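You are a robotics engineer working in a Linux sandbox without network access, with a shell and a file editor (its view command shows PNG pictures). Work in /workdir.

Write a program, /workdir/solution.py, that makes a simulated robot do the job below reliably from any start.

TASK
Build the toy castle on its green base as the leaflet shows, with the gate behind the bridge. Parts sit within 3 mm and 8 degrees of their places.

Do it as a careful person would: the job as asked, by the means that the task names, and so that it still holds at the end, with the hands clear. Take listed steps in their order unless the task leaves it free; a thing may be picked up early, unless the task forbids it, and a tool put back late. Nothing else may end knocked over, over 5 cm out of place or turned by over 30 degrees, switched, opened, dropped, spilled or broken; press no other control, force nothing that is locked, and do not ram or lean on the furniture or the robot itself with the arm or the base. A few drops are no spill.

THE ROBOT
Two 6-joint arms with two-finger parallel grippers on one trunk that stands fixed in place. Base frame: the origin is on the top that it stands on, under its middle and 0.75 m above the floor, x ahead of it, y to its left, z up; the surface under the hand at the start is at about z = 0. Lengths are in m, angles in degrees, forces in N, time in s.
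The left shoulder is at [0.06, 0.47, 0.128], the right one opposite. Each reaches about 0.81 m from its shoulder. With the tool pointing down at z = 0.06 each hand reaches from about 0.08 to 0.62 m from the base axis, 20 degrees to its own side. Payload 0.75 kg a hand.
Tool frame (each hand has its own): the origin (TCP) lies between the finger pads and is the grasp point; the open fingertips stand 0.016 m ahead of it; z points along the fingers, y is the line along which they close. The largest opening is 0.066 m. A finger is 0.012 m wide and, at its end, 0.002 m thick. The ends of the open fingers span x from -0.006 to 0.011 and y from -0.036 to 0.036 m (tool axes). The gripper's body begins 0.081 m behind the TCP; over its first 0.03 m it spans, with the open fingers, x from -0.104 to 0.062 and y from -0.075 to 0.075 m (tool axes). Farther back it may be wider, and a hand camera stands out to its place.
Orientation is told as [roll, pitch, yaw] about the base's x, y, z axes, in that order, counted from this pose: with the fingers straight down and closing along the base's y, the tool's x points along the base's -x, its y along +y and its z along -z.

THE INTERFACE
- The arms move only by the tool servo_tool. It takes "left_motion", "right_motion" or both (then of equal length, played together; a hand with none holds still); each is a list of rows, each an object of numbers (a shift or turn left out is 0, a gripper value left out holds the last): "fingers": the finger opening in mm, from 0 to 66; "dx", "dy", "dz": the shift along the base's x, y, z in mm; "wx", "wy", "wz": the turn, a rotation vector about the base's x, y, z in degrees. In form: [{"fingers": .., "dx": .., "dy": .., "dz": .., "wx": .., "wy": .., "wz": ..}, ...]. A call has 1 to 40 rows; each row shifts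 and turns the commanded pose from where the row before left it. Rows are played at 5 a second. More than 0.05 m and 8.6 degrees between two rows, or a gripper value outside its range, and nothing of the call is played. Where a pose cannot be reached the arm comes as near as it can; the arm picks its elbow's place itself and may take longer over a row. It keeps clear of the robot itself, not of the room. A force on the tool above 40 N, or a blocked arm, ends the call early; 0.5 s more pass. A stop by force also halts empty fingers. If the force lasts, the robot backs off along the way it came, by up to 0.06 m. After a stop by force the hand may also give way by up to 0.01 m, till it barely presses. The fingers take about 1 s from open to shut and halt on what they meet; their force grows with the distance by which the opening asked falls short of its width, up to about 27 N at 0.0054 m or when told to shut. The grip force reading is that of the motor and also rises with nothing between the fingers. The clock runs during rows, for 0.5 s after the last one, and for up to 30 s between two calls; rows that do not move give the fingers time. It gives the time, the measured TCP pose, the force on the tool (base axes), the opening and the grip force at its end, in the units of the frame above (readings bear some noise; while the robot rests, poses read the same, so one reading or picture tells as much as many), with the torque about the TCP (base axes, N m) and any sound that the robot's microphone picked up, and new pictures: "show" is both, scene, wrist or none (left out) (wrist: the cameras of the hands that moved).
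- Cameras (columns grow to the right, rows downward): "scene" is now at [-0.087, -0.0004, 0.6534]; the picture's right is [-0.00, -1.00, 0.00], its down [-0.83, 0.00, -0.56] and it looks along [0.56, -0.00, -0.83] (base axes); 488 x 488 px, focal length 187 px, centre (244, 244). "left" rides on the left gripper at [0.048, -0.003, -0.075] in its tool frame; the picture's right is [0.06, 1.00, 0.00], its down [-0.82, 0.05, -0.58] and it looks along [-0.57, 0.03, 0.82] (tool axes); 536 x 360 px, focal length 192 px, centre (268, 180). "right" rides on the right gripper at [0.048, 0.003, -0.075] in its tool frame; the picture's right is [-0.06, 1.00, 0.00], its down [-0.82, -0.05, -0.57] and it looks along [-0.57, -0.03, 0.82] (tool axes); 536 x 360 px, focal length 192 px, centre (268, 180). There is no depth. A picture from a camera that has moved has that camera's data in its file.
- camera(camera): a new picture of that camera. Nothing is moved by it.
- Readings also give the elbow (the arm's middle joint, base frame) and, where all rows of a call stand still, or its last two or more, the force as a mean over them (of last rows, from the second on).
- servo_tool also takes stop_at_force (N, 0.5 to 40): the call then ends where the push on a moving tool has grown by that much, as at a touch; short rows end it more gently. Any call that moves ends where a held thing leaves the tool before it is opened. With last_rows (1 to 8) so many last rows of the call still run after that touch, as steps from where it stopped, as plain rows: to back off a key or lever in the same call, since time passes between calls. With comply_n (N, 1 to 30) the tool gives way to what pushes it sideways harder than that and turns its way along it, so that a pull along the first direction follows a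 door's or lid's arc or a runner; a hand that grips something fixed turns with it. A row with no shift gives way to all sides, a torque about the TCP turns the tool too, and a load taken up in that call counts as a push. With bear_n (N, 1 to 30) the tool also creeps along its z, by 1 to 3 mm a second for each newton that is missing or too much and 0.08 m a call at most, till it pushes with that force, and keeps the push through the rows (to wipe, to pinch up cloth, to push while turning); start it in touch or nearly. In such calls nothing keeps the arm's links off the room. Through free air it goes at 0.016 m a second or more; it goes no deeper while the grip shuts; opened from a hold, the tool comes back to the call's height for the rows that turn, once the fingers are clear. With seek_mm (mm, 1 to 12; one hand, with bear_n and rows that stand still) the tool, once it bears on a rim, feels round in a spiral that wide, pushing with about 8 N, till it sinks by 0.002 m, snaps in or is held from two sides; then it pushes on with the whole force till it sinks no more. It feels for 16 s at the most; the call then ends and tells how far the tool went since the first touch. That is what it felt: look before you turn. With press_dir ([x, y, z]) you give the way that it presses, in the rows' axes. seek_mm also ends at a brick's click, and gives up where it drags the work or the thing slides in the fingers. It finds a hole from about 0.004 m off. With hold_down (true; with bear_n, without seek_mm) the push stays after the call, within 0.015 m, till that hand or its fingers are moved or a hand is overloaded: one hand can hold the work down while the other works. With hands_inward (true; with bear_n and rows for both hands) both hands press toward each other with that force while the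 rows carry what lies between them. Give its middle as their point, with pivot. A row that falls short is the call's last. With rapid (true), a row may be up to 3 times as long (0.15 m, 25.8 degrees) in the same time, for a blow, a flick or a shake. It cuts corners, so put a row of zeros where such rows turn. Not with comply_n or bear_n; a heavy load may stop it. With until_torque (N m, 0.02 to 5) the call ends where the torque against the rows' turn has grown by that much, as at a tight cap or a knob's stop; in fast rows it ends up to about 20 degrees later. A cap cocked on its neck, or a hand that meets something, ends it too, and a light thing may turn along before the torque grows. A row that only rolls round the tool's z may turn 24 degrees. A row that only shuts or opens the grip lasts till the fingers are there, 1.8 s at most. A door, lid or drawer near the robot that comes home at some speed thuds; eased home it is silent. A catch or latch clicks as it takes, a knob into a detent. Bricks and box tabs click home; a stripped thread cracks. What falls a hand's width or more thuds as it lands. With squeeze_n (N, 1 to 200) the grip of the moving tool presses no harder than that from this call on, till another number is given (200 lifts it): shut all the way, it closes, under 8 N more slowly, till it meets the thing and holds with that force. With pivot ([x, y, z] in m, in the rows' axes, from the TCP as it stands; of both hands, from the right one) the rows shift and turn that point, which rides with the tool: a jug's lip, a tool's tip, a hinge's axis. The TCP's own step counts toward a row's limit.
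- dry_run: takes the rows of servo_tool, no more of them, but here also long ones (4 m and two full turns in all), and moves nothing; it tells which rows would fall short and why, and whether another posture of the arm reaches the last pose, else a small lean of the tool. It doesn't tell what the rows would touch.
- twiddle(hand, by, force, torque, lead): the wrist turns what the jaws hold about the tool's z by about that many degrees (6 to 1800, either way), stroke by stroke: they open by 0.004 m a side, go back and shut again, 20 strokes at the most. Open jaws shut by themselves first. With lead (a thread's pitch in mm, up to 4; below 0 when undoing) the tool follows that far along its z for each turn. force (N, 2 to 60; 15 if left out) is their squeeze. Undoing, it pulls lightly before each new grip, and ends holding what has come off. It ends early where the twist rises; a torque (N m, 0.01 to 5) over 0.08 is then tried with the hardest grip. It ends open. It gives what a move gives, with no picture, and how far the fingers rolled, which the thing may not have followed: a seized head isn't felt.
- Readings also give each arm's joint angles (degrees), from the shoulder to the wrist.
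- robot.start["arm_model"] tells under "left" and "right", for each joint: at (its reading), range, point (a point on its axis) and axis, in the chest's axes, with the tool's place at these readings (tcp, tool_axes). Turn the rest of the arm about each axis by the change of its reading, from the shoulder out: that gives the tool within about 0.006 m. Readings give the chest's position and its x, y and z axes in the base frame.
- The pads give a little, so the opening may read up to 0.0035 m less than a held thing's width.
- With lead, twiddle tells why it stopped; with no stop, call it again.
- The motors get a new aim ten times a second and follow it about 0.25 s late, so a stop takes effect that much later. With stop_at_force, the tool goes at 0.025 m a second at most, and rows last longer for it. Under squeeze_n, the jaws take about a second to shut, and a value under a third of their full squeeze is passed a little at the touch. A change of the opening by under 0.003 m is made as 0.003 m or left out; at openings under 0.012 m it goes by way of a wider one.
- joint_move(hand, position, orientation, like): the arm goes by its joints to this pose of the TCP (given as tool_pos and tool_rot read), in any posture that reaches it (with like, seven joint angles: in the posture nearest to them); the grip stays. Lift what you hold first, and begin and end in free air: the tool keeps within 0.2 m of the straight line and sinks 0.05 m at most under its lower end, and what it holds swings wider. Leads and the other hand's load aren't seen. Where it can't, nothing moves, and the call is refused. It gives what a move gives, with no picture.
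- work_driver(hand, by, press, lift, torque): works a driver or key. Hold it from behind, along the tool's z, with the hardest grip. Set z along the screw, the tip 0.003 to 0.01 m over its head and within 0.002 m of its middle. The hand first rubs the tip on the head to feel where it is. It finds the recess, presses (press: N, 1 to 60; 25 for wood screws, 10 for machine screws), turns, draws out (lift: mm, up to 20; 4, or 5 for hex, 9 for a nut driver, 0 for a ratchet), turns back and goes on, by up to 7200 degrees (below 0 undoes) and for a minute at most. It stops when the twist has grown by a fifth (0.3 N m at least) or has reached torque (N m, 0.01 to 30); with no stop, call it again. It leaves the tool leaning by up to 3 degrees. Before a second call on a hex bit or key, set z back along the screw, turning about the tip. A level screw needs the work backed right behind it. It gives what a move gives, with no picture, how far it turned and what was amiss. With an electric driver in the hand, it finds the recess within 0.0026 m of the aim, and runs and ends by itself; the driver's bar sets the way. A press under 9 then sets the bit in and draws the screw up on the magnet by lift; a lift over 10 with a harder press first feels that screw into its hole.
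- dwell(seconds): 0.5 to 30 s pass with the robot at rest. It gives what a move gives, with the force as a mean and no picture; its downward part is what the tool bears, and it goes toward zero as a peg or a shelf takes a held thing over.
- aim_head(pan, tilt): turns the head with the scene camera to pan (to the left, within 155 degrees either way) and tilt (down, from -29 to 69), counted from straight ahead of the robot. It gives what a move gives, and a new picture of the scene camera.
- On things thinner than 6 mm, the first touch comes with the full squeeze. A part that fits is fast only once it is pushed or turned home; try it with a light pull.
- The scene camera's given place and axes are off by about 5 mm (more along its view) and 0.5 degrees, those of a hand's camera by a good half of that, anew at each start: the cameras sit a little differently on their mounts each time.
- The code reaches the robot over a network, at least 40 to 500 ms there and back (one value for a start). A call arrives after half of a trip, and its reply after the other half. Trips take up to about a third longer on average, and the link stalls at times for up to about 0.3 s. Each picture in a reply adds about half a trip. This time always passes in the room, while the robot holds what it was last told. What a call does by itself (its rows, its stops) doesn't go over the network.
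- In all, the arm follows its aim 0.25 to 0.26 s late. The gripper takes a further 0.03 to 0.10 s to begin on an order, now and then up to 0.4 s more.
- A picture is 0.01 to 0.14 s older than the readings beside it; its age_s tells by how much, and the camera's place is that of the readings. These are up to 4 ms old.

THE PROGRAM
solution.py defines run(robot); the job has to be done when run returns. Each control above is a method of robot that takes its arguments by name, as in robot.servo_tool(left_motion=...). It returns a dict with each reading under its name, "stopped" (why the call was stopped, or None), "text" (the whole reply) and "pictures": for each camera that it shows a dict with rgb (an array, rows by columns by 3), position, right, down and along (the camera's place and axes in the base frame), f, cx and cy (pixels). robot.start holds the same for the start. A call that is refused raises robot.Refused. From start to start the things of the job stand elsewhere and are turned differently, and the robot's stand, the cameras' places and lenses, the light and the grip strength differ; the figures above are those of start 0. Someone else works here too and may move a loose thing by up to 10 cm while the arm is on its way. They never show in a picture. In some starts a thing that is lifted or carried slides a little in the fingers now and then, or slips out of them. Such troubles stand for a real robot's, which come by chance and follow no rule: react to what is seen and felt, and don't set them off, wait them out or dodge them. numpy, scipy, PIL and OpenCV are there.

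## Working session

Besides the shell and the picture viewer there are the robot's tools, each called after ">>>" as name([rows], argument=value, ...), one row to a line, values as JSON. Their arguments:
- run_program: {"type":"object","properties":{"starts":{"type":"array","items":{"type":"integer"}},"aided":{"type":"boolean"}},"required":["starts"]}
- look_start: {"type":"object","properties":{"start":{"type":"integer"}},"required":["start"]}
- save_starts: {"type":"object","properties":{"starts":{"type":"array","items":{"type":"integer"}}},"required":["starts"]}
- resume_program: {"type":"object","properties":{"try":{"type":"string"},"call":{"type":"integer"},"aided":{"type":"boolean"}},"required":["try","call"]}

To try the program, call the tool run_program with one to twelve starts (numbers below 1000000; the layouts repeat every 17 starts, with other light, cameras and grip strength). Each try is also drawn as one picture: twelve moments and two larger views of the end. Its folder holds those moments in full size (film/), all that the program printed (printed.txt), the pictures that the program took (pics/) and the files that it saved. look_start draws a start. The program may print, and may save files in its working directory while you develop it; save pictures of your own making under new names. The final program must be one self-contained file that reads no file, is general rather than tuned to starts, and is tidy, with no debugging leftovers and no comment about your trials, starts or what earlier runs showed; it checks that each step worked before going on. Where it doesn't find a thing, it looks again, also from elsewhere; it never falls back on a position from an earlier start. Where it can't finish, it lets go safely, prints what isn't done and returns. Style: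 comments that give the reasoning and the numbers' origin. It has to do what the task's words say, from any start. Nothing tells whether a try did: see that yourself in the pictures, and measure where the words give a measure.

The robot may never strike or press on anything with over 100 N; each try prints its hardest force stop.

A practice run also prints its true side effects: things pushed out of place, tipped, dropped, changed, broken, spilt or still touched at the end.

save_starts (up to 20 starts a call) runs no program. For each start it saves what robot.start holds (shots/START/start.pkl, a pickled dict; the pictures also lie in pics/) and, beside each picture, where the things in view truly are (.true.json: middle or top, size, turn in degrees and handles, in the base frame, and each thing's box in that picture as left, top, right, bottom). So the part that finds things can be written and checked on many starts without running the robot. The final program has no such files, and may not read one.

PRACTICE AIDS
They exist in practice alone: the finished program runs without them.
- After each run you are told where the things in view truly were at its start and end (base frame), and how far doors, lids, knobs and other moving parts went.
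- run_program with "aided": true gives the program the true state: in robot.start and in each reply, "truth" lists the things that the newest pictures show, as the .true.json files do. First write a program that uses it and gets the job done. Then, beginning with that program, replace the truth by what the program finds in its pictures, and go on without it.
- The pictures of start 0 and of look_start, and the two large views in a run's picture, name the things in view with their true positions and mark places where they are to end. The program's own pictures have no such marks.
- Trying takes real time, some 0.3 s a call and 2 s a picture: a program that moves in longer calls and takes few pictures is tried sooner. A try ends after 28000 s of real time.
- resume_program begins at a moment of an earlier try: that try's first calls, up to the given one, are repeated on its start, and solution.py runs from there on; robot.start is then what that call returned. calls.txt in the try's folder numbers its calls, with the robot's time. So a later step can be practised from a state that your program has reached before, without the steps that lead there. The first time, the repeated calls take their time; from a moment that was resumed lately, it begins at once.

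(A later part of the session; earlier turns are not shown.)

```bash
cd /workdir && cat src/c_vision.py
```

```text
from b_shapes import *  #DEV


# ---------------------------------------------------------------------------------------------
# Vision: poses are found by laying the shapes' edges on the edges in the pictures.
# ---------------------------------------------------------------------------------------------

class Body:
    """Something with a pose: a part, a hand or a camera. It moves along with its parent."""

    def __init__(self, T, shape=None, parent=None):
        self.T, self.shape, self.parent = T, shape, parent
        self.bounded = self.box = None

    def line(self):
        return [self] + (self.parent.line() if self.parent else [])

    def middle(self):
        return carry(self.T, self.shape.middle) if self.shape else self.T[:3, 3]

    def meets(self, eye, rays):
        to = self.middle() - eye
        if not len(rays) or to @ to - max((unit(rays) @ to).max(), 0) ** 2 > self.shape.radius ** 2:
            return np.ones(len(rays))
        return self.shape.meets(carry(inverse(self.T), eye), rays @ self.T[:3, :3])

    def bounds(self):
        if self.bounded is not self.T:
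            corners = carry(self.T, self.shape.corners)
            self.bounded, self.box = self.T, (corners.min(0), corners.max(0))
        return self.box

    def lowest(self):
        return self.bounds()[0][2]

    def gap(self, other):
        """Clearance to another body, as far as it is under 25 mm."""
        gap = 25.0
        low = np.maximum(self.bounds()[0], other.bounds()[0]) - gap
        high = np.minimum(self.bounds()[1], other.bounds()[1]) + gap
        if (low + gap < high).all():
            for a, b in ((self, other), (other, self)):
                points = carry(a.T, a.shape.skin)
                points = points[((points > low) & (points < high)).all(1)]
                gap = b.shape.distance(carry(inverse(b.T), points)).min(initial=gap)
        return gap

    def overlaps(self, other):
        inside = other.shape.distance(carry(inverse(other.T) @ self.T, self.shape.inside[:100])) < 0
        return inside.mean() > 0.15 or self.gap(other) < -3


class Thing(Body):
    """Its parent is the base once it is built in, and the arm while it is held."""

    def __init__(self, kind, T):
        super().__init__(T, SHAPES[kind])
        self.kind, self.votes = kind, np.zeros(FACINGS.get(kind, 1))


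class View(Body):
    """A picture and the pose of the camera that took it."""

    def __init__(self, picture, T, parent=None):
        super().__init__(T, None, parent)
        self.rgb = picture["rgb"].astype(np.float32)
        self.f = picture["f"]
        self.centre = np.array([picture["cx"], picture["cy"]]) - 0.5  # pixel middles are whole
        self.hidden = np.zeros(self.rgb.shape[:2], bool)
        self.smooth = cv2.GaussianBlur(self.rgb, (0, 0), 0.6)
        self.slopes = [cv2.Scharr(self.smooth, -1, *order) / 32 for order in ((1, 0), (0, 1))]
        # Slope of an edge that is just clearly there: the grain plus 2 % of the brightness.
        self.faint = 2.0 + 0.02 * cv2.blur(self.rgb.mean(2), (5, 5))
        self.maps = {}

    def pixels(self, local):
        """Pixels of points given in the camera's axes."""
        return self.centre + self.f * local[..., :2] / np.maximum(local[..., 2:], 1.0)

    def index(self, pixels):
        """Row and column of each pixel, and whether it is in the picture and not hidden."""
        height, width = self.hidden.shape
        column = np.clip(pixels[..., 0] + 0.5, 0, width - 1).astype(int)
        row = np.clip(pixels[..., 1] + 0.5, 0, height - 1).astype(int)
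        inside = (column > 2) & (column < width - 3) & (row > 2) & (row < height - 3)
        return row, column, inside & ~self.hidden[row, column]

    def locate(self, points):
        return self.index(self.pixels(carry(inverse(self.T), points)))

    def share(self, body):
        """How much of the body is in the picture."""
        return self.locate(carry(body.T, body.shape.skin))[2].mean()

    def cover(self, bodies, margin):
        """The pixels that these bodies cover, and `margin` more round them."""
        cover = np.zeros(self.hidden.shape, np.uint8)
        for body in bodies:
            for solid in body.shape.solids:
                local = carry(inverse(self.T) @ body.T, solid.corners)
                front, back = local[local[:, 2] >= 5], local[local[:, 2] < 5]
                cut = [a + (b - a) * (a[2] - 5) / (a[2] - b[2]) for a in front for b in back]
                if len(front):
                    outline = self.pixels(np.vstack([front, *cut])).round().astype(np.int32)
                    cv2.fillConvexPoly(cover, cv2.convexHull(outline), 1)
        return cv2.dilate(cover, np.ones((2 * margin + 1,) * 2, np.uint8)) > 0

    def edge_points(self, body, blockers, spacing=3.0):
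        """The points on the body's edges that this camera sees, about `spacing` pixels apart: their
        numbers in the shape, their pixels, the edges' normals and the length that each stands for."""
        shape = body.shape
        to_camera = inverse(self.T) @ body.T
        sight = shape.points - inverse(to_camera)[:3, 3]
        left, right = (np.einsum("ij,ij->i", sight, side) < 0 for side in (shape.left, shape.right))
        local = carry(to_camera, shape.points)
        pixels = self.pixels(local)
        ids = np.flatnonzero(np.where(shape.soft, left ^ right, left | right) & self.index(pixels)[2] & (local[:, 2] > 15))
        along = self.pixels(local[ids] + shape.steps[ids] @ to_camera[:3, :3].T) - pixels[ids]
        length = np.linalg.norm(along, axis=1)
        thin = np.diff(np.cumsum(length) // spacing, prepend=-1) > 0
        ids, along, length = ids[thin], along[thin], np.maximum(length[thin], spacing)
        rays = carry(body.T, shape.points[ids] + 0.15 * shape.out[ids]) - self.T[:3, 3]
        seen = np.ones(len(ids), bool)
        for blocker in blockers if len(ids) else ():
            seen[seen] = blocker.meets(self.T[:3, 3], rays[seen]) == 1
        return ids[seen], pixels[ids[seen]], unit(along[seen, ::-1] * [-1, 1]), length[seen]

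    def edges_near(self, pixels, normals, reach):
        """For each point the four clearest edges along its normal: distances and clearness (0..1)."""
        step = max(0.5, reach / 10)
        ts = np.arange(-reach - step, reach + 1.5 * step, step)
        line = pixels[:, None] + ts[:, None] * normals[:, None]
        across = along = 0
        for aside in (-1.5, 0, 1.5):
            at = (line + aside * (normals[:, ::-1] * [-1, 1])[:, None]).astype(np.float32)
            gx, gy = (cv2.remap(s, at, None, cv2.INTER_CUBIC) / 3 for s in self.slopes)
            across = across + gx * normals[:, :1, None] + gy * normals[:, 1:, None]
            along = along + gy * normals[:, :1, None] - gx * normals[:, 1:, None]
        across, along = np.linalg.norm(across, axis=2), np.linalg.norm(along, axis=2)
        before, here, after = across[:, :-2], across[:, 1:-1], across[:, 2:]
        row, column, usable = self.index(line[:, 1:-1])
        peak = (here > before) & (here >= after) & (here > 2 * along[:, 1:-1]) & usable
        place = ts[1:-1] + step * (after - before) / np.maximum(4 * here - 2 * before - 2 * after, 1e-6)
        # A sharpened picture has a halo beside each edge: a peak next to a far higher one is not real.
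        crest = cv2.dilate(across, np.ones((1, 2 * round(2.5 / step) + 1), np.uint8))[:, 1:-1]
        clear = here ** 2 / (here ** 2 + self.faint[row, column] ** 2)
        clear *= peak * np.minimum(1, 2 * here / (crest + 1e-6)) ** 2
        best = np.argsort(-clear, axis=1)[:, :4]
        return np.take_along_axis(place * peak, best, 1), np.take_along_axis(clear, best, 1)

    def edge_map(self, spread):
        """For eight directions, how near each pixel is to a clear edge of that direction (0..1)."""
        if spread not in self.maps:
            gx, gy = self.slopes
            xx, yy, xy = (cv2.blur((a * b).sum(2), (3, 3)) for a, b in ((gx, gx), (gy, gy), (gx, gy)))
            power = np.hypot(xx - yy, 2 * xy)
            angle = np.arctan2(2 * xy, xx - yy)
            clear = power / (power + 4 * self.faint ** 2) * ~self.hidden
            layers = [clear * np.maximum(np.cos(angle - k * np.pi / 4), 0) ** 2 for k in range(8)]
            layers = [cv2.dilate(layer.astype(np.float32), np.ones((spread, spread), np.uint8)) for layer in layers]
            self.maps[spread] = np.array([cv2.GaussianBlur(layer, (0, 0), 0.3 * spread) for layer in layers], np.float16)
        return self.maps[spread]

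    def edge_values(self, local, normals, spread):
        """How well each edge point (camera axes) lies on an edge, and where it is in the picture."""
        layer = np.rint(np.arctan2(normals[..., 1], normals[..., 0]) * 8 / np.pi).astype(int) % 8
        row, column, usable = self.index(self.pixels(local))
        return self.edge_map(spread)[layer, row, column].astype(np.float32), row, column, usable

    def tint_map(self, kind):
        """How well each pixel's colour suits this kind of thing (0..1)."""
        if "tints" not in self.maps:
            log = np.log(self.smooth + 4)
            tints = np.dstack([log.mean(2), log[..., 0] - log[..., 1], log[..., 1] - log[..., 2]])
            # The table is the brighter half of what is nearly colourless in the working area.
            row, column, usable = self.locate(grid(np.arange(40, 500, 10), span(540, 10), [0]))
            table = tints[row[usable], column[usable]]
            table = table[np.abs(table[:, 1:] - [0.04, 0.1]).max(1) < 0.18]
            if len(table) < 20:
                table = tints.reshape(-1, 3)
            self.maps["tints"] = tints - np.median(table[table[:, 0] >= np.median(table[:, 0])], 0) + [0.05, 0, 0]
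        if kind not in self.maps:
            middle, spread = TINTS[kind]
            self.maps[kind] = (1 / (1 + ((((self.maps["tints"] - middle) / spread) ** 2).sum(2) / 2.5) ** 2)).astype(np.float16)
        return self.maps[kind]


class Match:
    """The bodies' edge points in one view, each with the picture's edges near it."""

    def __init__(self, view, bodies, blockers, reach):
        self.view, self.bodies = view, bodies
        found = [view.edge_points(body, blockers) for body in bodies]
        self.owner = np.concatenate([np.full(len(f[0]), k) for k, f in enumerate(found)])
        self.ids, self.pixels, self.normals, self.length = map(np.concatenate, zip(*found))
        self.places, self.clear = np.zeros((2, 0, 4))
        self.trust = np.ones(len(self.ids))
        if not len(self.ids):
            return
        self.places, self.clear = view.edges_near(self.pixels, self.normals, reach)
        # Edges that run side by side (the two rims of a chamfer) melt into one in the picture.
        # Trust those less, and leave an edge in the picture to the model's edge nearest to it.
        a, b = cKDTree(self.pixels).query_pairs(5.0, output_type="ndarray").T
        a, b = np.r_[a, b], np.r_[b, a]
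        gap = ((self.pixels[b] - self.pixels[a]) * self.normals[a]).sum(1)
        beside = (np.abs((self.normals[a] * self.normals[b]).sum(1)) > 0.9) & (np.abs(gap) > 0.4)
        room = np.full((2, len(self.ids)), 9.0)
        np.minimum.at(room, ((gap[beside] > 0).astype(int), a[beside]), np.abs(gap[beside]))
        self.trust = np.clip(room.min(0) / 4, 0.3, 1) ** 2
        if reach <= 2.5:
            self.clear *= (self.places > -room[0, :, None] / 2 - 0.2) & (self.places < room[1, :, None] / 2 + 0.2)

    def misses(self, tolerance):
        """At the present poses: the points, how far each is from its best edge, the belief in that
        pairing, and how the miss grows as the point moves."""
        points = np.vstack([carry(body.T, body.shape.points[self.ids[self.owner == k]])
                            for k, body in enumerate(self.bodies)])
        local = carry(inverse(self.view.T), points)
        moved = ((self.view.pixels(local) - self.pixels) * self.normals).sum(1)
        miss = moved[:, None] - self.places
        belief = self.clear / (1 + (miss / tolerance) ** 2) ** 2
        best = belief.argmax(1)[:, None]
        miss, belief = (np.take_along_axis(x, best, 1)[:, 0] for x in (miss, belief))
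        slope = np.c_[self.normals, -(self.normals * local[:, :2]).sum(1) / local[:, 2]]
        return points, miss, belief, slope * self.view.f / local[:, 2:] @ self.view.T[:3, :3].T


class Fit:
    """Moves what is in `free` until the bodies' edges lie on those of the pictures.

    `free` maps a body, a hand or a view to the doubt in its pose against its parent: a covariance
    or six deviations (three shifts, three turns, base axes). `others` only hide things or ride
    along. Each stage looks for edges within a narrower reach (pixels)."""

    def __init__(self, views, bodies, free, others=(), reaches=(6, 3.5, 2, 2)):
        blockers = list(dict.fromkeys([*bodies, *others]))
        self.movers = list(free)
        self.riders = {link for body in [*views, *blockers] for link in body.line()}
        self.prior = block_diag(*(np.linalg.inv(doubt) if np.ndim(doubt) == 2 else np.diag(np.power(doubt, -2.0))
                                  for doubt in free.values()))
        self.gone = np.zeros(len(self.prior))
        for reach in reaches:
            self.matches = [Match(view, bodies, blockers, reach) for view in views]
            for _ in range(4):
                self.improve(max(0.7, reach * 0.4))
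        self.tally = {body: np.zeros(2) for body in bodies}
        for match in self.matches:
            weight = match.length * match.trust
            good = weight * np.minimum(1, 1.5 * match.misses(1.2)[2])
            for k, body in enumerate(bodies):
                self.tally[body] += good[match.owner == k].sum(), weight[match.owner == k].sum()

    def rows(self, match, points, slope):
        """How each miss grows with each mover's six numbers."""
        J = np.zeros((len(points), len(self.prior)))
        for k, mover in enumerate(self.movers):
            carried = np.array([mover in body.line() for body in match.bodies], float)
            sign = carried[match.owner] - (mover in match.view.line())
            lever = np.radians(np.cross(points - mover.middle(), slope))
            J[:, 6 * k:6 * k + 6] = sign[:, None] * np.c_[slope, lever]
        return J

    def improve(self, tolerance):
        self.information, pull = self.prior, self.prior @ self.gone
        for match in self.matches:
            points, miss, belief, slope = match.misses(tolerance)
            # Errors are alike along an edge: 20 pixels of it count as one reading, good to 0.25.
            weight = belief * match.trust * match.length / 20 / 0.25 ** 2
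            J = self.rows(match, points, slope)
            self.information = self.information + J.T @ (J * weight[:, None])
            pull = pull + J.T @ (weight * miss)
        step = -np.linalg.solve(self.information, pull)
        self.gone += step
        motions = {m: nudge(s, m.middle()) for m, s in zip(self.movers, step.reshape(-1, 6))}
        for rider in self.riders:
            for link in rider.line():
                if link in motions:
                    rider.T = motions[link] @ rider.T

    def doubt(self, mover):
        k = 6 * self.movers.index(mover)
        return np.linalg.inv(self.information)[k:k + 6, k:k + 6]

    def seen(self, body):
        """Length of the body's edges that should be in sight, in pixels."""
        return self.tally.get(body, (0, 0))[1]

    def shows(self, thing):
        """Whether that is enough to judge by. The flag is small, but nothing else is as red."""
        return self.seen(thing) > (35 if thing.kind == "flag" else 70)

    def quality(self, body):
        """Share of them that was found: 0.6 to 0.9 for a true pose, under 0.45 for a false one."""
        return self.tally.get(body, (0, 0))[0] / max(self.seen(body), 1.0)

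    def evidence(self, body):
        return (self.quality(body) - 0.45) * self.seen(body)


def peaks(options, scores, apart, count):
    """Numbers of the best options, no two of them nearer than `apart`."""
    chosen, scores = [], np.array(scores, float)
    while len(chosen) < count and scores.max(initial=-np.inf) > -np.inf:
        chosen.append(scores.argmax())
        scores[np.linalg.norm(options - options[chosen[-1]], axis=1) < apart] = -np.inf
    return chosen


def likely_steps(view, bodies, blockers, steps, pivot, spread=5, count=3):
    """Of many motions of the bodies (six numbers each, base axes, about the pivot), the few that
    lay their edges best on the picture's."""
    found = [(body, *view.edge_points(body, blockers, 5.0)) for body in bodies]
    points = np.vstack([carry(body.T, body.shape.points[ids]) for body, ids, *_ in found])
    if len(points) < 10:
        return []
    some = np.unique(np.linspace(0, len(points) - 1, 160).astype(int))
    points, normals = points[some], np.vstack([f[3] for f in found])[some]
    turns = view.T[:3, :3].T @ Rotation.from_rotvec(steps[:, 3:], degrees=True).as_matrix()
    shifts = carry(inverse(view.T), pivot + steps[:, :3])
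    local = (points - pivot).astype(np.float32) @ turns.transpose(0, 2, 1).astype(np.float32) + shifts[:, None].astype(np.float32)
    values, _, _, usable = view.edge_values(local, normals, spread)
    where = view.pixels(local[:, ::20]).reshape(len(steps), -1)
    apart = 1.2 * spread * np.sqrt(where.shape[1] / 2)
    return [nudge(steps[k], pivot) for k in peaks(where, np.where(usable, values, 0.25).mean(1), apart, count)]
```

```bash
cd /workdir && cat src/d_search.py src/e_arm.py
```

```text
from c_vision import *  #DEV


# ---------------------------------------------------------------------------------------------
# Finding things whose place is not known.
# ---------------------------------------------------------------------------------------------

CELL = 55.0  # within this width a thing shows nearly the same edges
SPOTS = grid(span(CELL / 2, 5), span(CELL / 2, 5), [0]).astype(np.float32)
STANDING = (3, 3, 0.05, 0.05, 0.05, 4)  # doubts in the pose of a thing that stands on a level top
LYING = (3, 3, 2, 4, 4, 4)


def twins(kind):
    return [pose(yaw=yaw) for yaw in range(0, 360, REPEAT[kind])]


def upright(kind):
    """Poses to try for a standing thing. Which of its six corners is which is settled afterwards."""
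    if kind == "leaflet":
        return [pose(yaw=yaw) for yaw in span(18, 3)]
    whole, step = {"base": (60, 4), "tower": (60, 10), "flag": (360, 20)}.get(kind, (REPEAT[kind], 10))
    return [pose(yaw=yaw) for yaw in range(0, whole, step)]


def tipping(kind, T):
    """The tilt at which a part that rests at T would fall over. The weight of a hollow part may be
    centred up to a fifth of its height above its shape's middle, so there are several answers."""
    shape = SHAPES[kind]
    corners, rise = carry(T, shape.corners), np.ptp(shape.corners[:, 2]) / 5 * (kind in HOLLOW)
    middles = carry(T, shape.inside.mean(0) + np.outer(np.linspace(0, rise, 5), UP))
    foot = ConvexHull(corners[corners[:, 2] < 0.3, :2]).equations
    return np.degrees(np.arctan2(-(middles[:, :2] @ foot[:, :2].T + foot[:, 2]).max(1), middles[:, 2]))


def righting(up):
    """The shortest turn that makes this direction point up."""
    axis = np.cross(up, UP) if up[2] > -0.999 else np.eye(3)[0]
    return unit(axis) * np.degrees(np.arccos(np.clip(up[2], -1, 1)))


@functools.cache
def rests(kind, repeats=True):
    """The ways in which a part can rest on the table, upright first: on each side of its hull
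    where it is not about to tip. Without `repeats`, those that look alike are given once."""
    middle, found = SHAPES[kind].inside.mean(0), [np.eye(4)]
    for plane in sorted(Solid(SHAPES[kind].corners).planes, key=lambda p: -(p[:3] @ middle + p[3])):
        R = turn(righting(-plane[:3]))
        T = pose(-(plane[:3] @ middle + plane[3]) * UP - R @ middle, R)
        alike = [known @ twin for known in found for twin in twins(kind)[:1 if repeats else None]]
        if all(T[2, :3] @ known[2, :3] < 0.97 for known in alike) and tipping(kind, T).max() > 3:
            found.append(T)
    return found


def settled(kind, T, floor=0.0):
    """Where a part comes to rest that is left at T: it tips onto the nearest of its sides."""
    rest = max(rests(kind), key=lambda rest: rest[2, :3] @ T[2, :3])
    corners = carry(T, SHAPES[kind].corners)
    T = nudge(np.r_[0, 0, 0, righting(T[:3, :3] @ rest[2, :3])], corners[corners[:, 2].argmin()]) @ T
    return shifted(T, (floor - Body(T, SHAPES[kind]).lowest()) * UP)


def is_resting(thing):
    """Whether it is flat on the table, and does not lean on anything."""
    return norm(offset(thing.T, settled(thing.kind, thing.T))) < 1


def is_standing(thing):
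    return lean_of(thing.T) < 1 and abs(thing.T[2, 3]) < 1


def toppled(kind):
    return [pose(yaw=yaw) @ rest for rest in rests(kind, False)[1:] for yaw in range(0, 360, 12)]


def cells(xs, ys, z=0.0):
    return grid(np.arange(xs[0], xs[1] + 1, CELL), np.arange(ys[0], ys[1] + 1, CELL), [z])


def score_cell(kind, cell, postures, view, taken):
    """The best spot in this cell for each posture, by colour and by edges: (score, pose)."""
    shape, far = SHAPES[kind], norm(view.T[:3, 3] - cell)

    def tint(points):
        row, column, usable = view.locate(points)
        usable &= ~taken[row, column]
        return (view.tint_map(kind)[row, column] * usable).sum(-1, float) / (usable.sum(-1) + 0.2 * points.shape[-2])

    if tint((cell + SPOTS[::2, None] + np.outer([4, 20, 45], UP))[:, :, None]).max() < 0.3:
        return []
    found = []
    for posture in postures:
        body = Body(shifted(posture, cell), shape)
        tints = tint(carry(body.T, shape.inside[:24]) + SPOTS[:, None])
        good = np.flatnonzero(tints > 0.35)
        if len(good):
            ids, _, normals, _ = view.edge_points(body, (), 4.0)
            points = carry(inverse(view.T) @ body.T, shape.points[ids]).astype(np.float32)
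            blur = 3 if far > 350 else 5 if far > 190 else 9  # about what 5 mm look like from there
            values, row, column, usable = view.edge_values(points + (SPOTS[good] @ view.T[:3, :3])[:, None], normals, blur)
            usable &= ~taken[row, column]
            scores = (values * usable).sum(1) / (usable.sum(1) + 15) * np.sqrt(tints[good])
            found.append((scores.max(), shifted(body.T, SPOTS[good[scores.argmax()]])))
    return found


def face(thing, views, others, doubt, reaches=(2.5, 2)):
    """Little tells which way round a tower, the base or the flag is, so each picture has a vote."""
    start, tries, rolls = thing.T, [], is_resting(thing) and not is_standing(thing)
    for k in range(len(thing.votes)):
        thing.T = start @ pose(yaw=360 * k / len(thing.votes))
        if rolls:  # a tower lies higher on its ribs than on its side
            thing.T = shifted(thing.T, -thing.lowest() * UP)
        thing.votes[k] += Fit(views, [thing], {thing: doubt}, others, reaches).evidence(thing)
        tries.append(thing.T)
    best = thing.votes.argmax()
    thing.T, thing.votes = tries[best], np.roll(thing.votes, -best)


def tint_of(thing, view, others):
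    """How well the colours suit a thing at its pose."""
    points = carry(thing.T, thing.shape.inside[:150])
    row, column, usable = view.locate(points)
    for other in others:
        if other is not thing and other.shape is not SHAPES["base"]:  # things may lie on the base
            usable &= other.meets(view.T[:3, 3], points - view.T[:3, 3]) == 1
    return view.tint_map(thing.kind)[row[usable], column[usable]].sum(dtype=float) / max(usable.sum(), 1)


def levelled(thing, views, others):
    """A fallen part and its fit: flat on the table, unless the pictures clearly say otherwise."""
    level = Thing(thing.kind, settled(thing.kind, thing.T))
    fit, level_fit = Fit(views, [thing], {thing: LYING}, others, (2,)), Fit(views, [level], {level: STANDING}, others)
    return (level, level_fit) if level_fit.evidence(level) > 0.85 * fit.evidence(thing) else (thing, fit)


def search(kind, count, view, where, postures, others, doubt=STANDING):
    """Things of this kind in the cells `where`, apart from the known `others`: (merit, thing).
    A thing that the picture's border cuts is easily mistaken, so it is left to another picture."""
    taken = view.cover([body for body in others if body.shape is not SHAPES["base"]], 1)
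    guesses = [guess for cell in where for guess in score_cell(kind, cell, postures, view, taken)]
    guesses = sorted((guess for guess in guesses if guess[0] > 0.2), key=lambda guess: -guess[0])[:300]
    guesses = [(score, T) for score, T in guesses if view.share(Body(T, SHAPES[kind])) > 0.7]
    marks = np.array([[*carry(T, SHAPES[kind].middle), *(25 * T[:3, 2])] for _, T in guesses])
    found = []
    for k in peaks(marks, [score for score, _ in guesses], 10, 2 * count + 4):
        thing = Thing(kind, guesses[k][1])
        fit = Fit([view], [thing], {thing: doubt}, others, (6, 4, 2.5, 2))
        if kind in FACINGS and fit.quality(thing) > 0.35:
            face(thing, [view], others, doubt)
            fit = Fit([view], [thing], {thing: doubt}, others, (3, 2))
        if doubt is not STANDING and fit.quality(thing) > 0.5:
            thing, fit = levelled(thing, [view], others)
        tint = tint_of(thing, view, others)
        trace("   cand", kind, round(guesses[k][0], 2), thing.T[:3, 3].round(), round(yaw_of(thing.T)), round(lean_of(thing.T)), f"q {fit.quality(thing):.2f} seen {fit.seen(thing):.0f} tint {tint:.2f}", level=3)  #DEV
        if fit.quality(thing) > 0.57 and fit.shows(thing) and tint > 0.55:
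            found.append((fit.evidence(thing) * tint, thing))
    return sorted(found, key=lambda pair: -pair[0])


def first_met(bodies, eye, rays):
    return np.min([body.meets(eye, rays) for body in bodies], 0)


class Witness:
    """Tells for many poses at once how well a part there would suit a picture. The known `others`
    may hide it, and edges that they account for do not speak for it."""

    def __init__(self, view, kind, others):
        self.view, self.kind = copy.copy(view), kind
        pixels = grid(*(range(0, size, 2) for size in view.hidden.shape))[:, ::-1]
        rays = np.c_[(pixels - view.centre) / view.f, np.ones(len(pixels))] @ view.T[:3, :3].T
        self.depth = 1000 * first_met(others, view.T[:3, 3], 1000 * rays).reshape(len(view.hidden) // 2, -1)
        known = np.zeros(view.hidden.shape, np.uint8)
        for body in others:
            known[view.index(view.edge_points(body, others, 1.0)[1])[:2]] = 1
        new = cv2.dilate(known, np.ones((3, 3), np.uint8))[..., None] == 0
        self.view.slopes, self.view.maps = [slope * new for slope in view.slopes], {}

    def evidence(self, turns, shifts, blur):
        """The length of the edges that are found, less a quarter of all that should be in sight."""
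        view, shape = self.view, SHAPES[self.kind]
        turns = (turns.transpose(0, 2, 1) @ view.T[:3, :3]).astype(np.float32)
        shifts = carry(inverse(view.T), shifts)[:, None].astype(np.float32)
        inside = shape.inside[:30] @ turns + shifts
        row, column, usable = view.index(view.pixels(inside))
        usable &= inside[..., 2] < self.depth[row // 2, column // 2]
        tint = (view.tint_map(self.kind)[row, column] * usable).sum(1, float) / (usable.sum(1) + 1)
        some = np.linspace(0, len(shape.points) - 1, 130).astype(int)
        local, steps, *sides = (vectors[some].astype(np.float32) @ turns
                                for vectors in (shape.points, shape.steps, shape.left, shape.right))
        local += shifts
        left, right = ((local * side).sum(2) < 0 for side in sides)
        along = view.pixels(local + steps) - view.pixels(local)
        values, row, column, usable = view.edge_values(local, along[..., ::-1] * [-1, 1], blur)
        usable &= np.where(shape.soft[some], left ^ right, left | right)
        usable &= local[..., 2] < self.depth[row // 2, column // 2] + 3
        return ((values * tint[:, None] - 0.25) * usable * np.linalg.norm(along, axis=2)).sum(1)


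def rummage(kind, views, centre, reach, others):
    """Likely poses within `reach` of the centre for a part that may lean on others, turned any way.
    Poses are drawn at random and let down onto what is known; the best are varied, ever less."""
    shape, chance, count = SHAPES[kind], np.random.default_rng(0), 5000
    witnesses = [Witness(view, kind, others) for view in views]
    xs, eye = span(reach + 100, 3), np.r_[centre[:2], 1e5]
    heights = eye[2] * (1 - first_met(others, eye, grid(xs, xs, [-eye[2]]))).reshape(len(xs), -1)
    heights = cv2.erode(heights, np.ones((3, 3), np.uint8))  # so that it can sink in beside a wall
    skin = np.vstack([shape.corners[::2], shape.skin[::6]]) - shape.middle
    postures = [T[:3, :3] for T in rests(kind) + 3 * [np.eye(4)]]
    turns = np.array([turn(0, 0, chance.uniform(0, 360)) @ postures[k % len(postures)] for k in range(count)])
    turns = np.vstack([turns, Rotation.random(2 * count, chance).as_matrix()])
    spots = chance.uniform(-reach, reach, (len(turns), 2))
    for size, blur in zip((14, 12, 10, 8, 6, 5, 4, 3, 2, 0), (13, 13, 9, 9, 9, 5, 5, 5, 3, 3)):  # mm, pixels
        points = skin @ turns.transpose(0, 2, 1)
        i, j = np.clip((points[..., :2] + spots[:, None] - xs[0]) / 3 + 0.5, 0, len(xs) - 1).astype(int).T
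        middles = np.c_[centre[:2] + spots, (heights[i, j].T - points[..., 2]).max(1)]
        shifts = middles - turns @ shape.middle
        scores = np.concatenate([sum(witness.evidence(turns[batch], shifts[batch], blur) for witness in witnesses)
                                 for batch in np.array_split(np.arange(len(turns)), 6)])
        best = peaks(np.c_[middles, shape.radius * turns[..., 2], 20 * turns[..., 0]], scores, size + 14, 5 * size + 6)
        trace("   rumm", size, blur, scores[best[:5]], middles[best[0]], turns[best[0], :, 2], level=3)  #DEV
        parents = np.r_[best, chance.choice(best, count)]
        scatter = np.vstack([np.zeros((len(best), 5)), chance.normal(0, size, (count, 5))])
        turns = Rotation.from_rotvec(scatter[:, 2:] / shape.radius).as_matrix() @ turns[parents]
        spots = spots[parents] + scatter[:, :2]
    return [pose(shifts[k], turns[n]) for n, k in enumerate(best)]
from d_search import *  #DEV


# ---------------------------------------------------------------------------------------------
# An arm: its kinematics, what its readings get wrong, and how it trails its command.
# ---------------------------------------------------------------------------------------------

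class Trouble(Exception):
    """A step has not worked. The job goes on from what is then seen."""


# The links are those of robot.start["arm_model"]: waist, shoulder, elbow and a three-axis wrist.
# The ranges stop short of the joints' own, of the straight elbow and of the straight wrist.
AXES = np.eye(3)[[2, 1, 1, 2, 1, 2]]
LENGTHS = (0.0, 305.94, 300.0, 0.0, 0.0, 200.0)
RANGES = np.array([(-135, 135), (-88, 79), (14, 161), (-170, 170), (12, 123), (-171, 171)])
DOWN = np.diag([-1.0, 1.0, -1.0])
WIDEST = 66.0

# The true hand differs from the read one by four sets of six numbers, which are learnt from the
# pictures: the arm's mounting, its joints' zeros, the tool's seat, and a rest that changes from
# posture to posture. These are their sizes, as found by fitting them to many views of the base.
FLAWS = np.array([8, 8, 3, 0.5, 0.5, 1, 0.1, 0.5, 0.5, 3, 2, 3,
                  0.6, 0.6, 0.8, 0.3, 0.3, 0.1, 0.6, 0.6, 0.6, 0.1, 0.1, 0.1])

# Without load, a joint follows once its command leads by this many degrees (stepped to and fro).
PLAY = np.array([0.13, 0.3, 0.05, 0.13, 0.15, 0.1])


def camera_pose(picture):
    axes = Rotation.from_matrix(np.c_[picture["right"], picture["down"], picture["along"]])
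    return pose(1000 * np.array(picture["position"]), axes.as_matrix())


def fingers_at(T, opening, shapes=FINGERS, parent=None):
    return [Body(T @ pose((0, side * opening / 2, 0)), shape, parent) for side, shape in shapes.items()]


class Arm(Body):
    """T is where the hand is believed to be truly; q are the joint angles as they are read."""

    def __init__(self, robot, side):
        super().__init__(np.eye(4), GRIPPER)
        self.robot, self.side, self.sign = robot, side, 1 if side == "left" else -1
        self.shoulder = np.array([60.0, 470.0 * self.sign, 128.0])
        self.flaws, self.doubt = np.zeros(24), np.diag(FLAWS ** 2)
        self.held = None
        self.command = self.reading(robot.start)
        self.q, self.drag = self.solve(self.command), np.zeros((2, 6))
        self.note(robot.start)
        self.told_mount = inverse(self.command) @ camera_pose(robot.start["pictures"][side])
        self.mount = self.find_mount(robot.start["pictures"][side])

    def links(self, q):
        """Poses at the ends of the six links; the last is the tool's."""
        T, ends = pose(self.shoulder), []
        for angle, axis, length in zip(q, AXES, LENGTHS):
            R = turn(angle * axis)
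            T = T @ pose(length * R[:, 2], R)
            ends.append(T)
        return ends

    def solve(self, T):
        """Joint angles for a read pose, elbow up. Beyond the reach the elbow comes out straight."""
        x, y, z = T[:3, 3] - LENGTHS[5] * T[:3, 2] - self.shoulder
        upper, lower = LENGTHS[1:3]
        waist = np.arctan2(y, x)
        elbow = np.arccos(np.clip((x * x + y * y + z * z - upper ** 2 - lower ** 2) / (2 * upper * lower), -1, 1))
        shoulder = np.arctan2(np.hypot(x, y), z) - np.arctan2(lower * np.sin(elbow), upper + lower * np.cos(elbow))
        M = (turn(0, 0, np.degrees(waist)) @ turn(0, np.degrees(shoulder + elbow), 0)).T @ T[:3, :3]
        return np.degrees([waist, shoulder, elbow, np.arctan2(M[1, 2], M[0, 2]),
                           np.arccos(np.clip(M[2, 2], -1, 1)), np.arctan2(M[2, 1], -M[2, 0])])

    def truly(self, q):
        mount, zeros, tool, rest = self.flaws.reshape(4, 6)
        T = nudge(mount, self.shoulder) @ self.links(q + zeros)[-1] @ as_pose(tool)
        return nudge(rest, T[:3, 3]) @ T

    def joints_for(self, T):
        mount, zeros, tool, rest = self.flaws.reshape(4, 6)
        T = nudge(-rest, T[:3, 3]) @ T
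        return self.solve(inverse(nudge(mount, self.shoulder)) @ T @ inverse(as_pose(tool))) - zeros

    @staticmethod
    def spare(q):
        """Degrees by which the joints are within their ranges."""
        return min((q - RANGES[:, 0]).min(), (RANGES[:, 1] - q).min())

    def leverage(self):
        """How the hand's pose changes with each of the flaws."""
        def turns(axes, points):
            return np.vstack([np.radians(np.cross(axes, self.T[:3, 3] - points)).T, axes.T])

        starts = [pose(self.shoulder), *self.links(self.q + self.flaws[6:12])[:-1]]
        axes = np.array([T[:3, :3] @ axis for T, axis in zip(starts, AXES)])
        return np.hstack([np.eye(6, 3), turns(np.eye(3), self.shoulder), turns(axes, np.array(starts)[:, :3, 3]),
                          block_diag(self.T[:3, :3], self.T[:3, :3]), np.eye(6)])

    def pose_doubt(self):
        J = self.leverage()
        return J @ self.doubt @ J.T

    def learn(self, doubt):
        """A picture has moved T, and leaves this doubt in it: a Kalman step for the flaws."""
        before = self.pose_doubt()
        gain = self.doubt @ self.leverage().T @ np.linalg.inv(before)
        self.flaws = self.flaws + gain @ offset(self.truly(self.q), self.T)
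        self.flaws[18:] += offset(self.truly(self.q), self.T)
        self.doubt = self.doubt - gain @ (before - doubt) @ gain.T + np.diag((0.03 * FLAWS) ** 2)

    def reading(self, reply):
        turned = Rotation.from_euler("xyz", reply[f"{self.side}_tool_rot"], degrees=True)
        return pose(1000 * np.array(reply[f"{self.side}_tool_pos"]), turned.as_matrix() @ DOWN)

    def note(self, reply):
        self.opening = 1000 * reply[f"{self.side}_grip_width"]
        self.squeeze = reply[f"{self.side}_gripper_force"]
        self.told_joints = reply[f"{self.side}_joint angles"]
        self.arrive(self.reading(reply))

    def arrive(self, read):
        """Take a new reading. The rest of the error is forgotten over some 40 degrees of travel."""
        q = self.solve(read)
        kept = np.r_[np.ones(18), np.full(6, np.exp(-norm(q - self.q) / 40))]
        self.flaws = self.flaws * kept
        self.doubt = self.doubt * np.outer(kept, kept) + np.diag((1 - kept ** 2) * FLAWS ** 2)
        T = self.truly(q)
        if self.held:
            self.held.T = T @ inverse(self.T) @ self.held.T
        self.q, self.T = q, T

    def find_mount(self, picture):
        """The camera's true place on the hand, from where it sees the fingers. It starts from the
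        drawing's place (the mean of the told ones), which is off by 2 to 3 mm along each axis."""
        along = unit(np.array([-0.5735, 0.0343 * self.sign, 0.8184]))
        down = unit(np.cross(along, [0.0597 * self.sign, 0.9982, 0]))
        view = View(picture, pose((47.5, -3 * self.sign, -75.6), np.c_[np.cross(down, along), down, along]))
        fingers = fingers_at(np.eye(4), self.opening, FINGER_EDGES)
        steps = grid(span(8, 1), span(8, 1), span(9, 1.5), [0], [0], [0])
        view.T = inverse(likely_steps(view, fingers, (), steps, np.zeros(3))[0]) @ view.T
        fit = Fit([view], fingers, {view: (3, 3, 3, 0.25, 0.25, 0.25)})
        trace("mount", self.side, view.T[:3, 3], [round(fit.quality(f), 2) for f in fingers])  #DEV
        return view.T

    def view(self):
        """A picture from the hand's camera. Its told place is a fresh reading of the tool's, too."""
        picture = self.robot.camera(camera=self.side)["pictures"][self.side]
        self.arrive(camera_pose(picture) @ inverse(self.told_mount))
        view = View(picture, self.T @ self.mount, self)
        view.hidden |= view.cover(fingers_at(self.T, self.opening), 3)
        view.hidden[-8:] = True  # the gripper's body may show there
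        return view

    def parts(self, T, opening):
        """Gripper, fingers and forearm, with the tool at this pose."""
        forearm = self.links(self.joints_for(T) + self.flaws[6:12])[2]
        return [Body(T, GRIPPER), *fingers_at(T, opening), Body(forearm, FOREARM)]

    def foot(self):
        return Body(nudge(self.flaws[:6], self.shoulder) @ pose(self.shoulder * [1, 1, 0]), PEDESTAL)

    def own_gap(self, T, opening):
        """The hand's clearance to its foot as the robot reckons it, which is by the readings."""
        read, foot = self.links(self.joints_for(T))[-1], Body(pose(self.shoulder * [1, 1, 0]), PEDESTAL)
        return min(map(foot.gap, [Body(read, GRIPPER), *fingers_at(read, opening)]))

    def play(self, rows, **options):
        """Play rows. A stop or a row that falls short leaves the command somewhere else."""
        for first in range(0, len(rows), 40):
            reply = self.robot.servo_tool(**{f"{self.side}_motion": rows[first:first + 40]}, **options)
            self.note(reply)
            if reply["stopped"]:
                self.command = self.reading(reply)
                raise Trouble(reply["stopped"])
            if "out of reach" in reply["text"]:
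                self.anchor()
                raise Trouble(f"the {self.side} arm has fallen short")

    def can_play(self, rows):
        return "short" not in self.robot.dry_run(**{f"{self.side}_motion": rows})["text"]

    def can_reach(self, poses):
        """Whether the robot, which keeps clear of itself, would let the hand go through these poses."""
        aims = [*np.linspace(self.q, self.joints_for(poses[0]), 12), *map(self.joints_for, poses)]
        return self.can_play(self.rows_to(aims, split=False)[0])

    def rows_to(self, aims, split=True):
        """Rows that lead the command through these joint angles, split to keep within a row's limits."""
        rows, command = [], self.command
        for aim in aims:
            step = offset(command, self.links(aim)[-1])
            count = int(max(norm(step[:3]) / 45, norm(step[3:]) / 8)) * split + 1
            rows += [dict(zip(("dx", "dy", "dz", "wx", "wy", "wz"), (step / count).tolist()))] * count
            command = self.links(aim)[-1]
        return rows, command

    def leads(self, q):
        """What a joint's command must be ahead of it to turn it back, to rest it and to turn it on.
        Shoulder and elbow sag under the links' weight, and their friction grows with that load
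        (fitted to readings); `drag` is what this robot has been found to need beyond that."""
        upper, lower = np.sin(np.radians([q[1], q[1] + q[2]]))
        sag = -np.array([0, 0.93 * upper + 0.55 * lower, 0.72 * lower, 0, 0, 0])
        back, on = sag + np.outer([-1, 1], PLAY + 0.5 * np.abs(sag)) + self.drag
        return np.array([back, (back + on) / 2, on])

    def follow(self, path, free=True):
        """Move through these true poses, one to a row. Each joint's command leads it on its way and
        is centred at the end, so that the arm does not creep on. In free air, half of what a joint
        then lacks is added to its lead; the rest may be the aims' scatter of about 0.1 degrees."""
        aims, mark, ways = [], self.q, np.zeros(6, int)
        for q in map(self.joints_for, path):
            if self.spare(q) < min(0, self.spare(self.q)) - 1.5:
                raise Trouble(f"the {self.side} arm cannot reach that far")
            moved = np.abs(q - mark) > 0.03
            ways, mark = np.where(moved, np.sign(q - mark).astype(int), ways), np.where(moved, q, mark)
            aims.append(q + self.leads(q)[ways + 1, range(6)])
        rows, command = self.rows_to([*aims, aims[-1], aims[-1], q + self.leads(q)[1]])
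        if len(path) > 4 and not self.can_play(rows[:40]):
            raise Trouble(f"the {self.side} arm would meet the robot")
        self.command = command
        self.play(rows)
        if np.abs(q - self.q).max() > 8:
            raise Trouble(f"the {self.side} arm is not where it was sent")
        if free:
            self.drag = np.clip(self.drag + (0.3 + 0.2 * np.outer([-1, 1], ways)) * (q - self.q), -1.5, 1.5)

    def glide(self, goal, step=20.0, free=True):
        """Straight to the goal, at `step` mm a row."""
        way = offset(self.T, goal)
        count = int(max(norm(way[:3]), 4 * norm(way[3:])) / step) + 1
        self.follow([between(self.T, goal, (k + 1) / count) for k in range(count)], free)

    def miss(self, goal, point=TIP):
        """How far a point that rides on the tool is from where it should be. Height matters less."""
        error = (carry(goal, point) - carry(self.T, point)) * [1, 1, 0.5]
        return np.hypot(norm(error), 0.7 * norm(offset(self.T, goal)[3:]))

    def settle(self, goal, tolerance, point=TIP):
        for _ in range(6):
            if self.miss(goal, point) < tolerance:
                break
            self.glide(goal, 10)
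            trace("   settle", offset(self.T, goal), "drag", *self.drag, level=2)  #DEV

    def anchor(self):
        """Rows are steps from a command that is not told. A move by joints sets it outright."""
        command = self.links(self.q + self.leads(self.q)[1])[-1]
        angles = Rotation.from_matrix(command[:3, :3] @ DOWN).as_euler("xyz", degrees=True)
        with contextlib.suppress(self.robot.Refused):  # the leads then have more to learn
            self.note(self.robot.joint_move(hand=self.side, position=(command[:3, 3] / 1000).tolist(),
                                            orientation=angles.tolist(), like=list(self.told_joints)))
            self.command = command

    def set_fingers(self, opening, **options):
        self.play([{"fingers": float(min(opening, WIDEST))}, {"dx": 0.0}, {"dx": 0.0}], **options)
```

```bash
cd /workdir && cat src/f_scene.py
```

```text
from e_arm import *  #DEV


# ---------------------------------------------------------------------------------------------
# The scene: what stands where. Every picture corrects it, and the arm that took it.
# ---------------------------------------------------------------------------------------------

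KIT = {"roof": 3, "tower": 3, "turret": 3, "gate": 1, "battlement": 2, "keep": 1, "bridge": 1, "flag": 1}
TABLE = cells((30, 580), (-522.5, 523))


def spread(doubt, T=np.eye(4)):
    """Covariance in base axes of six deviations along the axes of T."""
    R = block_diag(T[:3, :3], T[:3, :3])
    return R @ np.diag(np.square(doubt)) @ R.T


def pin_down(view, mover, bodies, others, doubt, least=0.47, leaps=()):
    """Fit one pose that may be far off. Unless the present one leads to a good fit, start again from
    the likeliest of many others within its doubt, also after each of the motions `leaps`. Returns
    the quality of the best; if that is under `least`, all stays as it was and the answer is 0."""
    start = {body: body.T for body in {mover, view, *bodies, *others} if mover in body.line()}

    def restore(poses, motion=np.eye(4)):
        for body, T in poses.items():
            body.T = motion @ T

    def attempt(motion):
        restore(start, motion)
        fit = Fit([view], bodies, {mover: doubt}, others)
        seen, evidence = sum(map(fit.seen, bodies)), sum(map(fit.evidence, bodies))
        return evidence, 0.45 + evidence / max(seen, 1), {body: body.T for body in start}

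    tries = [attempt(np.eye(4))]
    for leap in [np.eye(4), *leaps] if tries[0][1] < 0.6 else ():
        restore(start, leap)
        steps = np.random.default_rng(0).multivariate_normal(np.zeros(6), 2 * doubt, 4000)
        motions = likely_steps(view, bodies, [*bodies, *others], steps, mover.middle())
        tries += [attempt((inverse(motion) if view in start else motion) @ leap) for motion in motions]
    _, quality, poses = max(tries, key=lambda t: t[0])
    restore(poses if quality >= least else start)
    return quality * (quality >= least)


@functools.cache
def halo(kind):
    """Where a loose part may be once someone has moved it by up to 100 mm."""
    height = SHAPES[kind].corners[:, 2].max() - 6
    return Shape([cylinder((-250, 270), (height, 270))], spacing=20.0)


class Scene:
    def __init__(self, robot):
        self.robot = robot
        self.arms = [Arm(robot, side) for side in ("left", "right")]
        self.base = self.leaflet = None
        self.parts, self.lost = [], []

    def missing(self):
        counts = {kind: count - sum(part.kind == kind for part in self.parts) for kind, count in KIT.items()}
        return {kind: count for kind, count in counts.items() if count}

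    def forget(self, part):
        trace("  FORGET", part.kind, part.T[:3, 3])  #DEV
        self.parts.remove(part)
        self.lost.append(part)
        part.parent = None

    def standing(self):
        """All that is there, but for the arms and what they hold."""
        bodies = [Body(pose(), CAMERA_POST), *map(Arm.foot, self.arms), self.leaflet, self.base, *self.parts]
        return [body for body in bodies if body and body.parent not in self.arms]

    def obstacles(self, arm):
        """All that this arm must keep clear of."""
        other = self.arms[arm is self.arms[0]]
        return self.standing() + other.parts(other.T, other.opening)

    def halos(self, arm):
        """An empty hand passes high over wherever a loose part may be by now. One that has slipped
        out over the base may have stayed that high."""
        loose = self.lost + [part for part in self.parts if not part.parent and not arm.held]
        lifts = [part.lowest() * (norm(part.middle()[:2] - self.base.T[:2, 3]) < 130) for part in loose]
        return [Body(pose([*part.middle()[:2], lift]), halo(part.kind)) for part, lift in zip(loose, lifts)]

    def doubt(self, thing):
        """How far a thing may be from where it was last seen, when nothing has touched it."""
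        if thing is self.base:
            return spread((1, 1, 0.02, 0.02, 0.02, 0.4))
        if thing.parent is self.base:
            return spread((0.4, 0.4, 0.05, 0.05, 0.05, 1))
        spin = spread((0, 0, 0, 0, 0, thing.kind == "flag"), thing.T)  # it is round
        if thing.parent:  # flat pads leave it free to slide along them and to turn between them
            return spread((1, 0.4, 1, 0.5, 1.5, 0.6), thing.parent.T) + 3 ** 2 * spin
        return spread((1.5, 1.5, 0.02, 0.02, 0.02, 2) if is_resting(thing) else (1.5, 1.5, 1, 2, 2, 2)) + 8 ** 2 * spin

    def look(self, arm, touched=None):
        """Take a picture with this hand and correct all that it shows. `touched` gives wider doubts
        for things that may have moved. Returns the view, and for each thing that shows well enough
        the quality of its fit."""
        view, touched = arm.view(), touched or {}
        others = self.obstacles(arm)
        near = [thing for thing in [self.base, *self.parts] if thing is not arm.held
                and norm(thing.middle() - view.T[:3, 3]) < 480 and view.share(thing) > 0]
        if arm.held:
            if pin_down(view, arm.held, [arm.held], (), 9 * self.doubt(arm.held)) < 0.6:
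                # It may have sunk between the pads, or swung round their ends.
                slips = [(15, 0), (30, 0), (50, 0), *((0, swing) for swing in (-75, -50, -25, 25, 50, 75))]
                leaps = [nudge(np.r_[-sunk * UP, swing * arm.T[:3, 1]], carry(arm.T, TIP)) for sunk, swing in slips]
                pin_down(view, arm.held, [arm.held], (), spread((5, 1.5, 5, 8, 9, 5), arm.T), 0.6, leaps)
            others.append(arm.held)
        steady = [thing for thing in near if thing not in touched] or near
        if steady:
            pin_down(view, arm, steady, others, arm.pose_doubt() + spread((1.5, 1.5, 0.5, 0.1, 0.1, 0.3)))
        for thing in near:
            if thing in touched:
                pin_down(view, thing, [thing], others, touched[thing])
        things, qualities = near + [arm.held] * bool(arm.held), {}
        # What does not fit must not pull the rest along: go again without it.
        start = {body: body.T for body in (arm, view, self.base, *self.parts)}
        while things:
            fit = Fit([view], things, {arm: arm.pose_doubt(), **{t: self.doubt(t) for t in things}}, others, (4, 2.5, 2))
            qualities.update({thing: fit.quality(thing) for thing in things if fit.shows(thing)})
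            fitting = [thing for thing in things if qualities.get(thing, 1) > 0.42]
            trace(" look", arm.side, "moved", offset(arm.truly(arm.q), arm.T), " ".join(f"{t.kind[:4]}{'*' * (t is arm.held)}:{fit.quality(t):.2f}/{fit.seen(t):.0f}{versus(t) if t is arm.held or t is self.base or t in touched else ''}" for t in things if fit.shows(t)))  #DEV
            if fitting == things:
                arm.learn(fit.doubt(arm))
                break
            things = fitting
            for body, T in start.items():
                body.T = T
        for thing in near:
            if thing in self.parts and thing.kind in FACINGS and not thing.parent and thing in things:
                if np.ptp(np.sort(thing.votes)[-2:]) < 120:
                    face(thing, [view], others, self.doubt(thing))
            if qualities.get(thing, 1) < 0.5 and not thing.parent:
                qualities[thing] = self.recheck(thing, qualities[thing], view, others)
        return view, qualities

    def recheck(self, thing, before, view, others):
        """A loose thing is not seen well at its pose: look round that, and forget it if it is gone."""
        wide = (5, 5, 0.02, 0.02, 0.02, 3 if thing is self.base else 8) if is_resting(thing) else (3, 3, 3, 5, 5, 5)
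        start = thing.T  #DEV
        quality = pin_down(view, thing, [thing], others, spread(wide), least=max(0.55, before + 0.15))
        trace("  recheck", thing.kind, start[:3, 3], f"{before:.2f} -> {quality:.2f} tint {tint_of(thing, view, others):.2f}", offset(start, thing.T))  #DEV
        if not quality and before < 0.33 and thing is not self.base:
            self.forget(thing)
        return quality or before

    def find(self, arm, view, lying):
        """Look through a picture for the parts that are missing, and return those that it shows."""
        where = [cell for cell in TABLE if norm(cell - view.T[:3, 3]) < 450]
        if lying:
            where += list(carry(self.base.T, cells((-82.5, 83), (-82.5, 83), PLATE)))
        others, known, found = self.obstacles(arm), len(self.parts), []
        for kind, count in self.missing().items():
            found += search(kind, count, view, where, upright(kind), others)
            if lying:
                found += search(kind, count, view, where, toppled(kind), others, LYING)
        for _, thing in sorted(found, key=lambda pair: -pair[0]):
            if thing.kind in self.missing() and not any(map(thing.overlaps, self.obstacles(arm))):
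                trace("  found", thing.kind, thing.T[:3, 3], round(yaw_of(thing.T)), "lean", round(lean_of(thing.T)), round(_), versus(thing))  #DEV
                self.parts.append(thing)
        return self.parts[known:]

    def study(self, kind, views, centre, reach, guesses=()):
        """Look for a missing part in several pictures at once, however it lies."""
        others, found = self.standing(), []
        for T in [*guesses, *rummage(kind, views, centre, reach, others)]:
            thing = Thing(kind, T)
            face(thing, views, others, (6, 6, 6, 10, 10, 10), (6, 4, 2.5, 2))
            thing, fit = levelled(thing, views, others)
            tint = max(tint_of(thing, view, others) for view in views)
            trace("   study", kind, f"q {fit.quality(thing):.2f} ev {fit.evidence(thing):.0f} tint {tint:.2f} at", thing.middle(), "up", thing.T[2, :3], "low", round(thing.lowest(), 1), is_resting(thing), any(map(thing.overlaps, others)), level=2)  #DEV
            if fit.quality(thing) > 0.55 and fit.shows(thing) and tint > 0.5 and not any(map(thing.overlaps, others)):
                found.append((fit.evidence(thing), thing))
        if found:
            self.parts.append(max(found, key=lambda pair: pair[0])[1])
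            trace("  STUDY", kind, reach, [round(e) for e, _ in found], "at", self.parts[-1].middle(), "up", self.parts[-1].T[2, :3], "low", round(self.parts[-1].lowest(), 1))  #DEV
        if not found: trace("  STUDY", kind, reach, "nothing")  #DEV

    def head_views(self):
        """A picture from the head, and for as long as more are asked for, others with it turned."""
        for aim in (None, (15, 48), (-15, 64), (0, 56)):
            reply = self.robot.aim_head(pan=aim[0], tilt=aim[1]) if aim else self.robot.camera(camera="scene")
            view = View(reply["pictures"]["scene"], camera_pose(reply["pictures"]["scene"]))
            view.hidden |= view.cover([body for arm in self.arms for body in arm.parts(arm.T, arm.opening)], 0)
            yield view

    def find_base(self):
        """Find the base, and the leaflet that the arms must keep clear of."""
        for view in self.head_views():
            found = search("base", 1, view, cells((140, 530), (-192.5, 193)), upright("base"), ())
            self.base = found[0][1] if found else self.base
            found = search("leaflet", 1, view, cells((415, 640), (-220, 220)), upright("leaflet"), [self.base] * bool(self.base))
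            self.leaflet = found[0][1] if found else self.leaflet
            if self.base and self.leaflet:
                break
        if not self.base:
            raise Trouble("the base is not to be seen")
        trace("base", self.base.T[:3, 3], yaw_of(self.base.T), "leaflet", self.leaflet and self.leaflet.T[:3, 3])  #DEV

    def follow_base(self):
        """Find the base again with all that is built on it, which someone may have moved."""
        castle = [thing for thing in [self.base, *self.parts] if self.base in thing.line()]
        for view, reach in zip(self.head_views(), (40, 60, 60, 80)):
            for doubt in (3, 3, 0.02, 0.02, 0.02, 1), (reach, reach, 0.02, 0.02, 0.02, 8):
                if pin_down(view, self.base, castle, (), spread(doubt), least=0.55):
                    trace("base", self.base.T[:3, 3], yaw_of(self.base.T), versus(self.base))  #DEV
                    return
        raise Trouble("the base is not to be seen")
```

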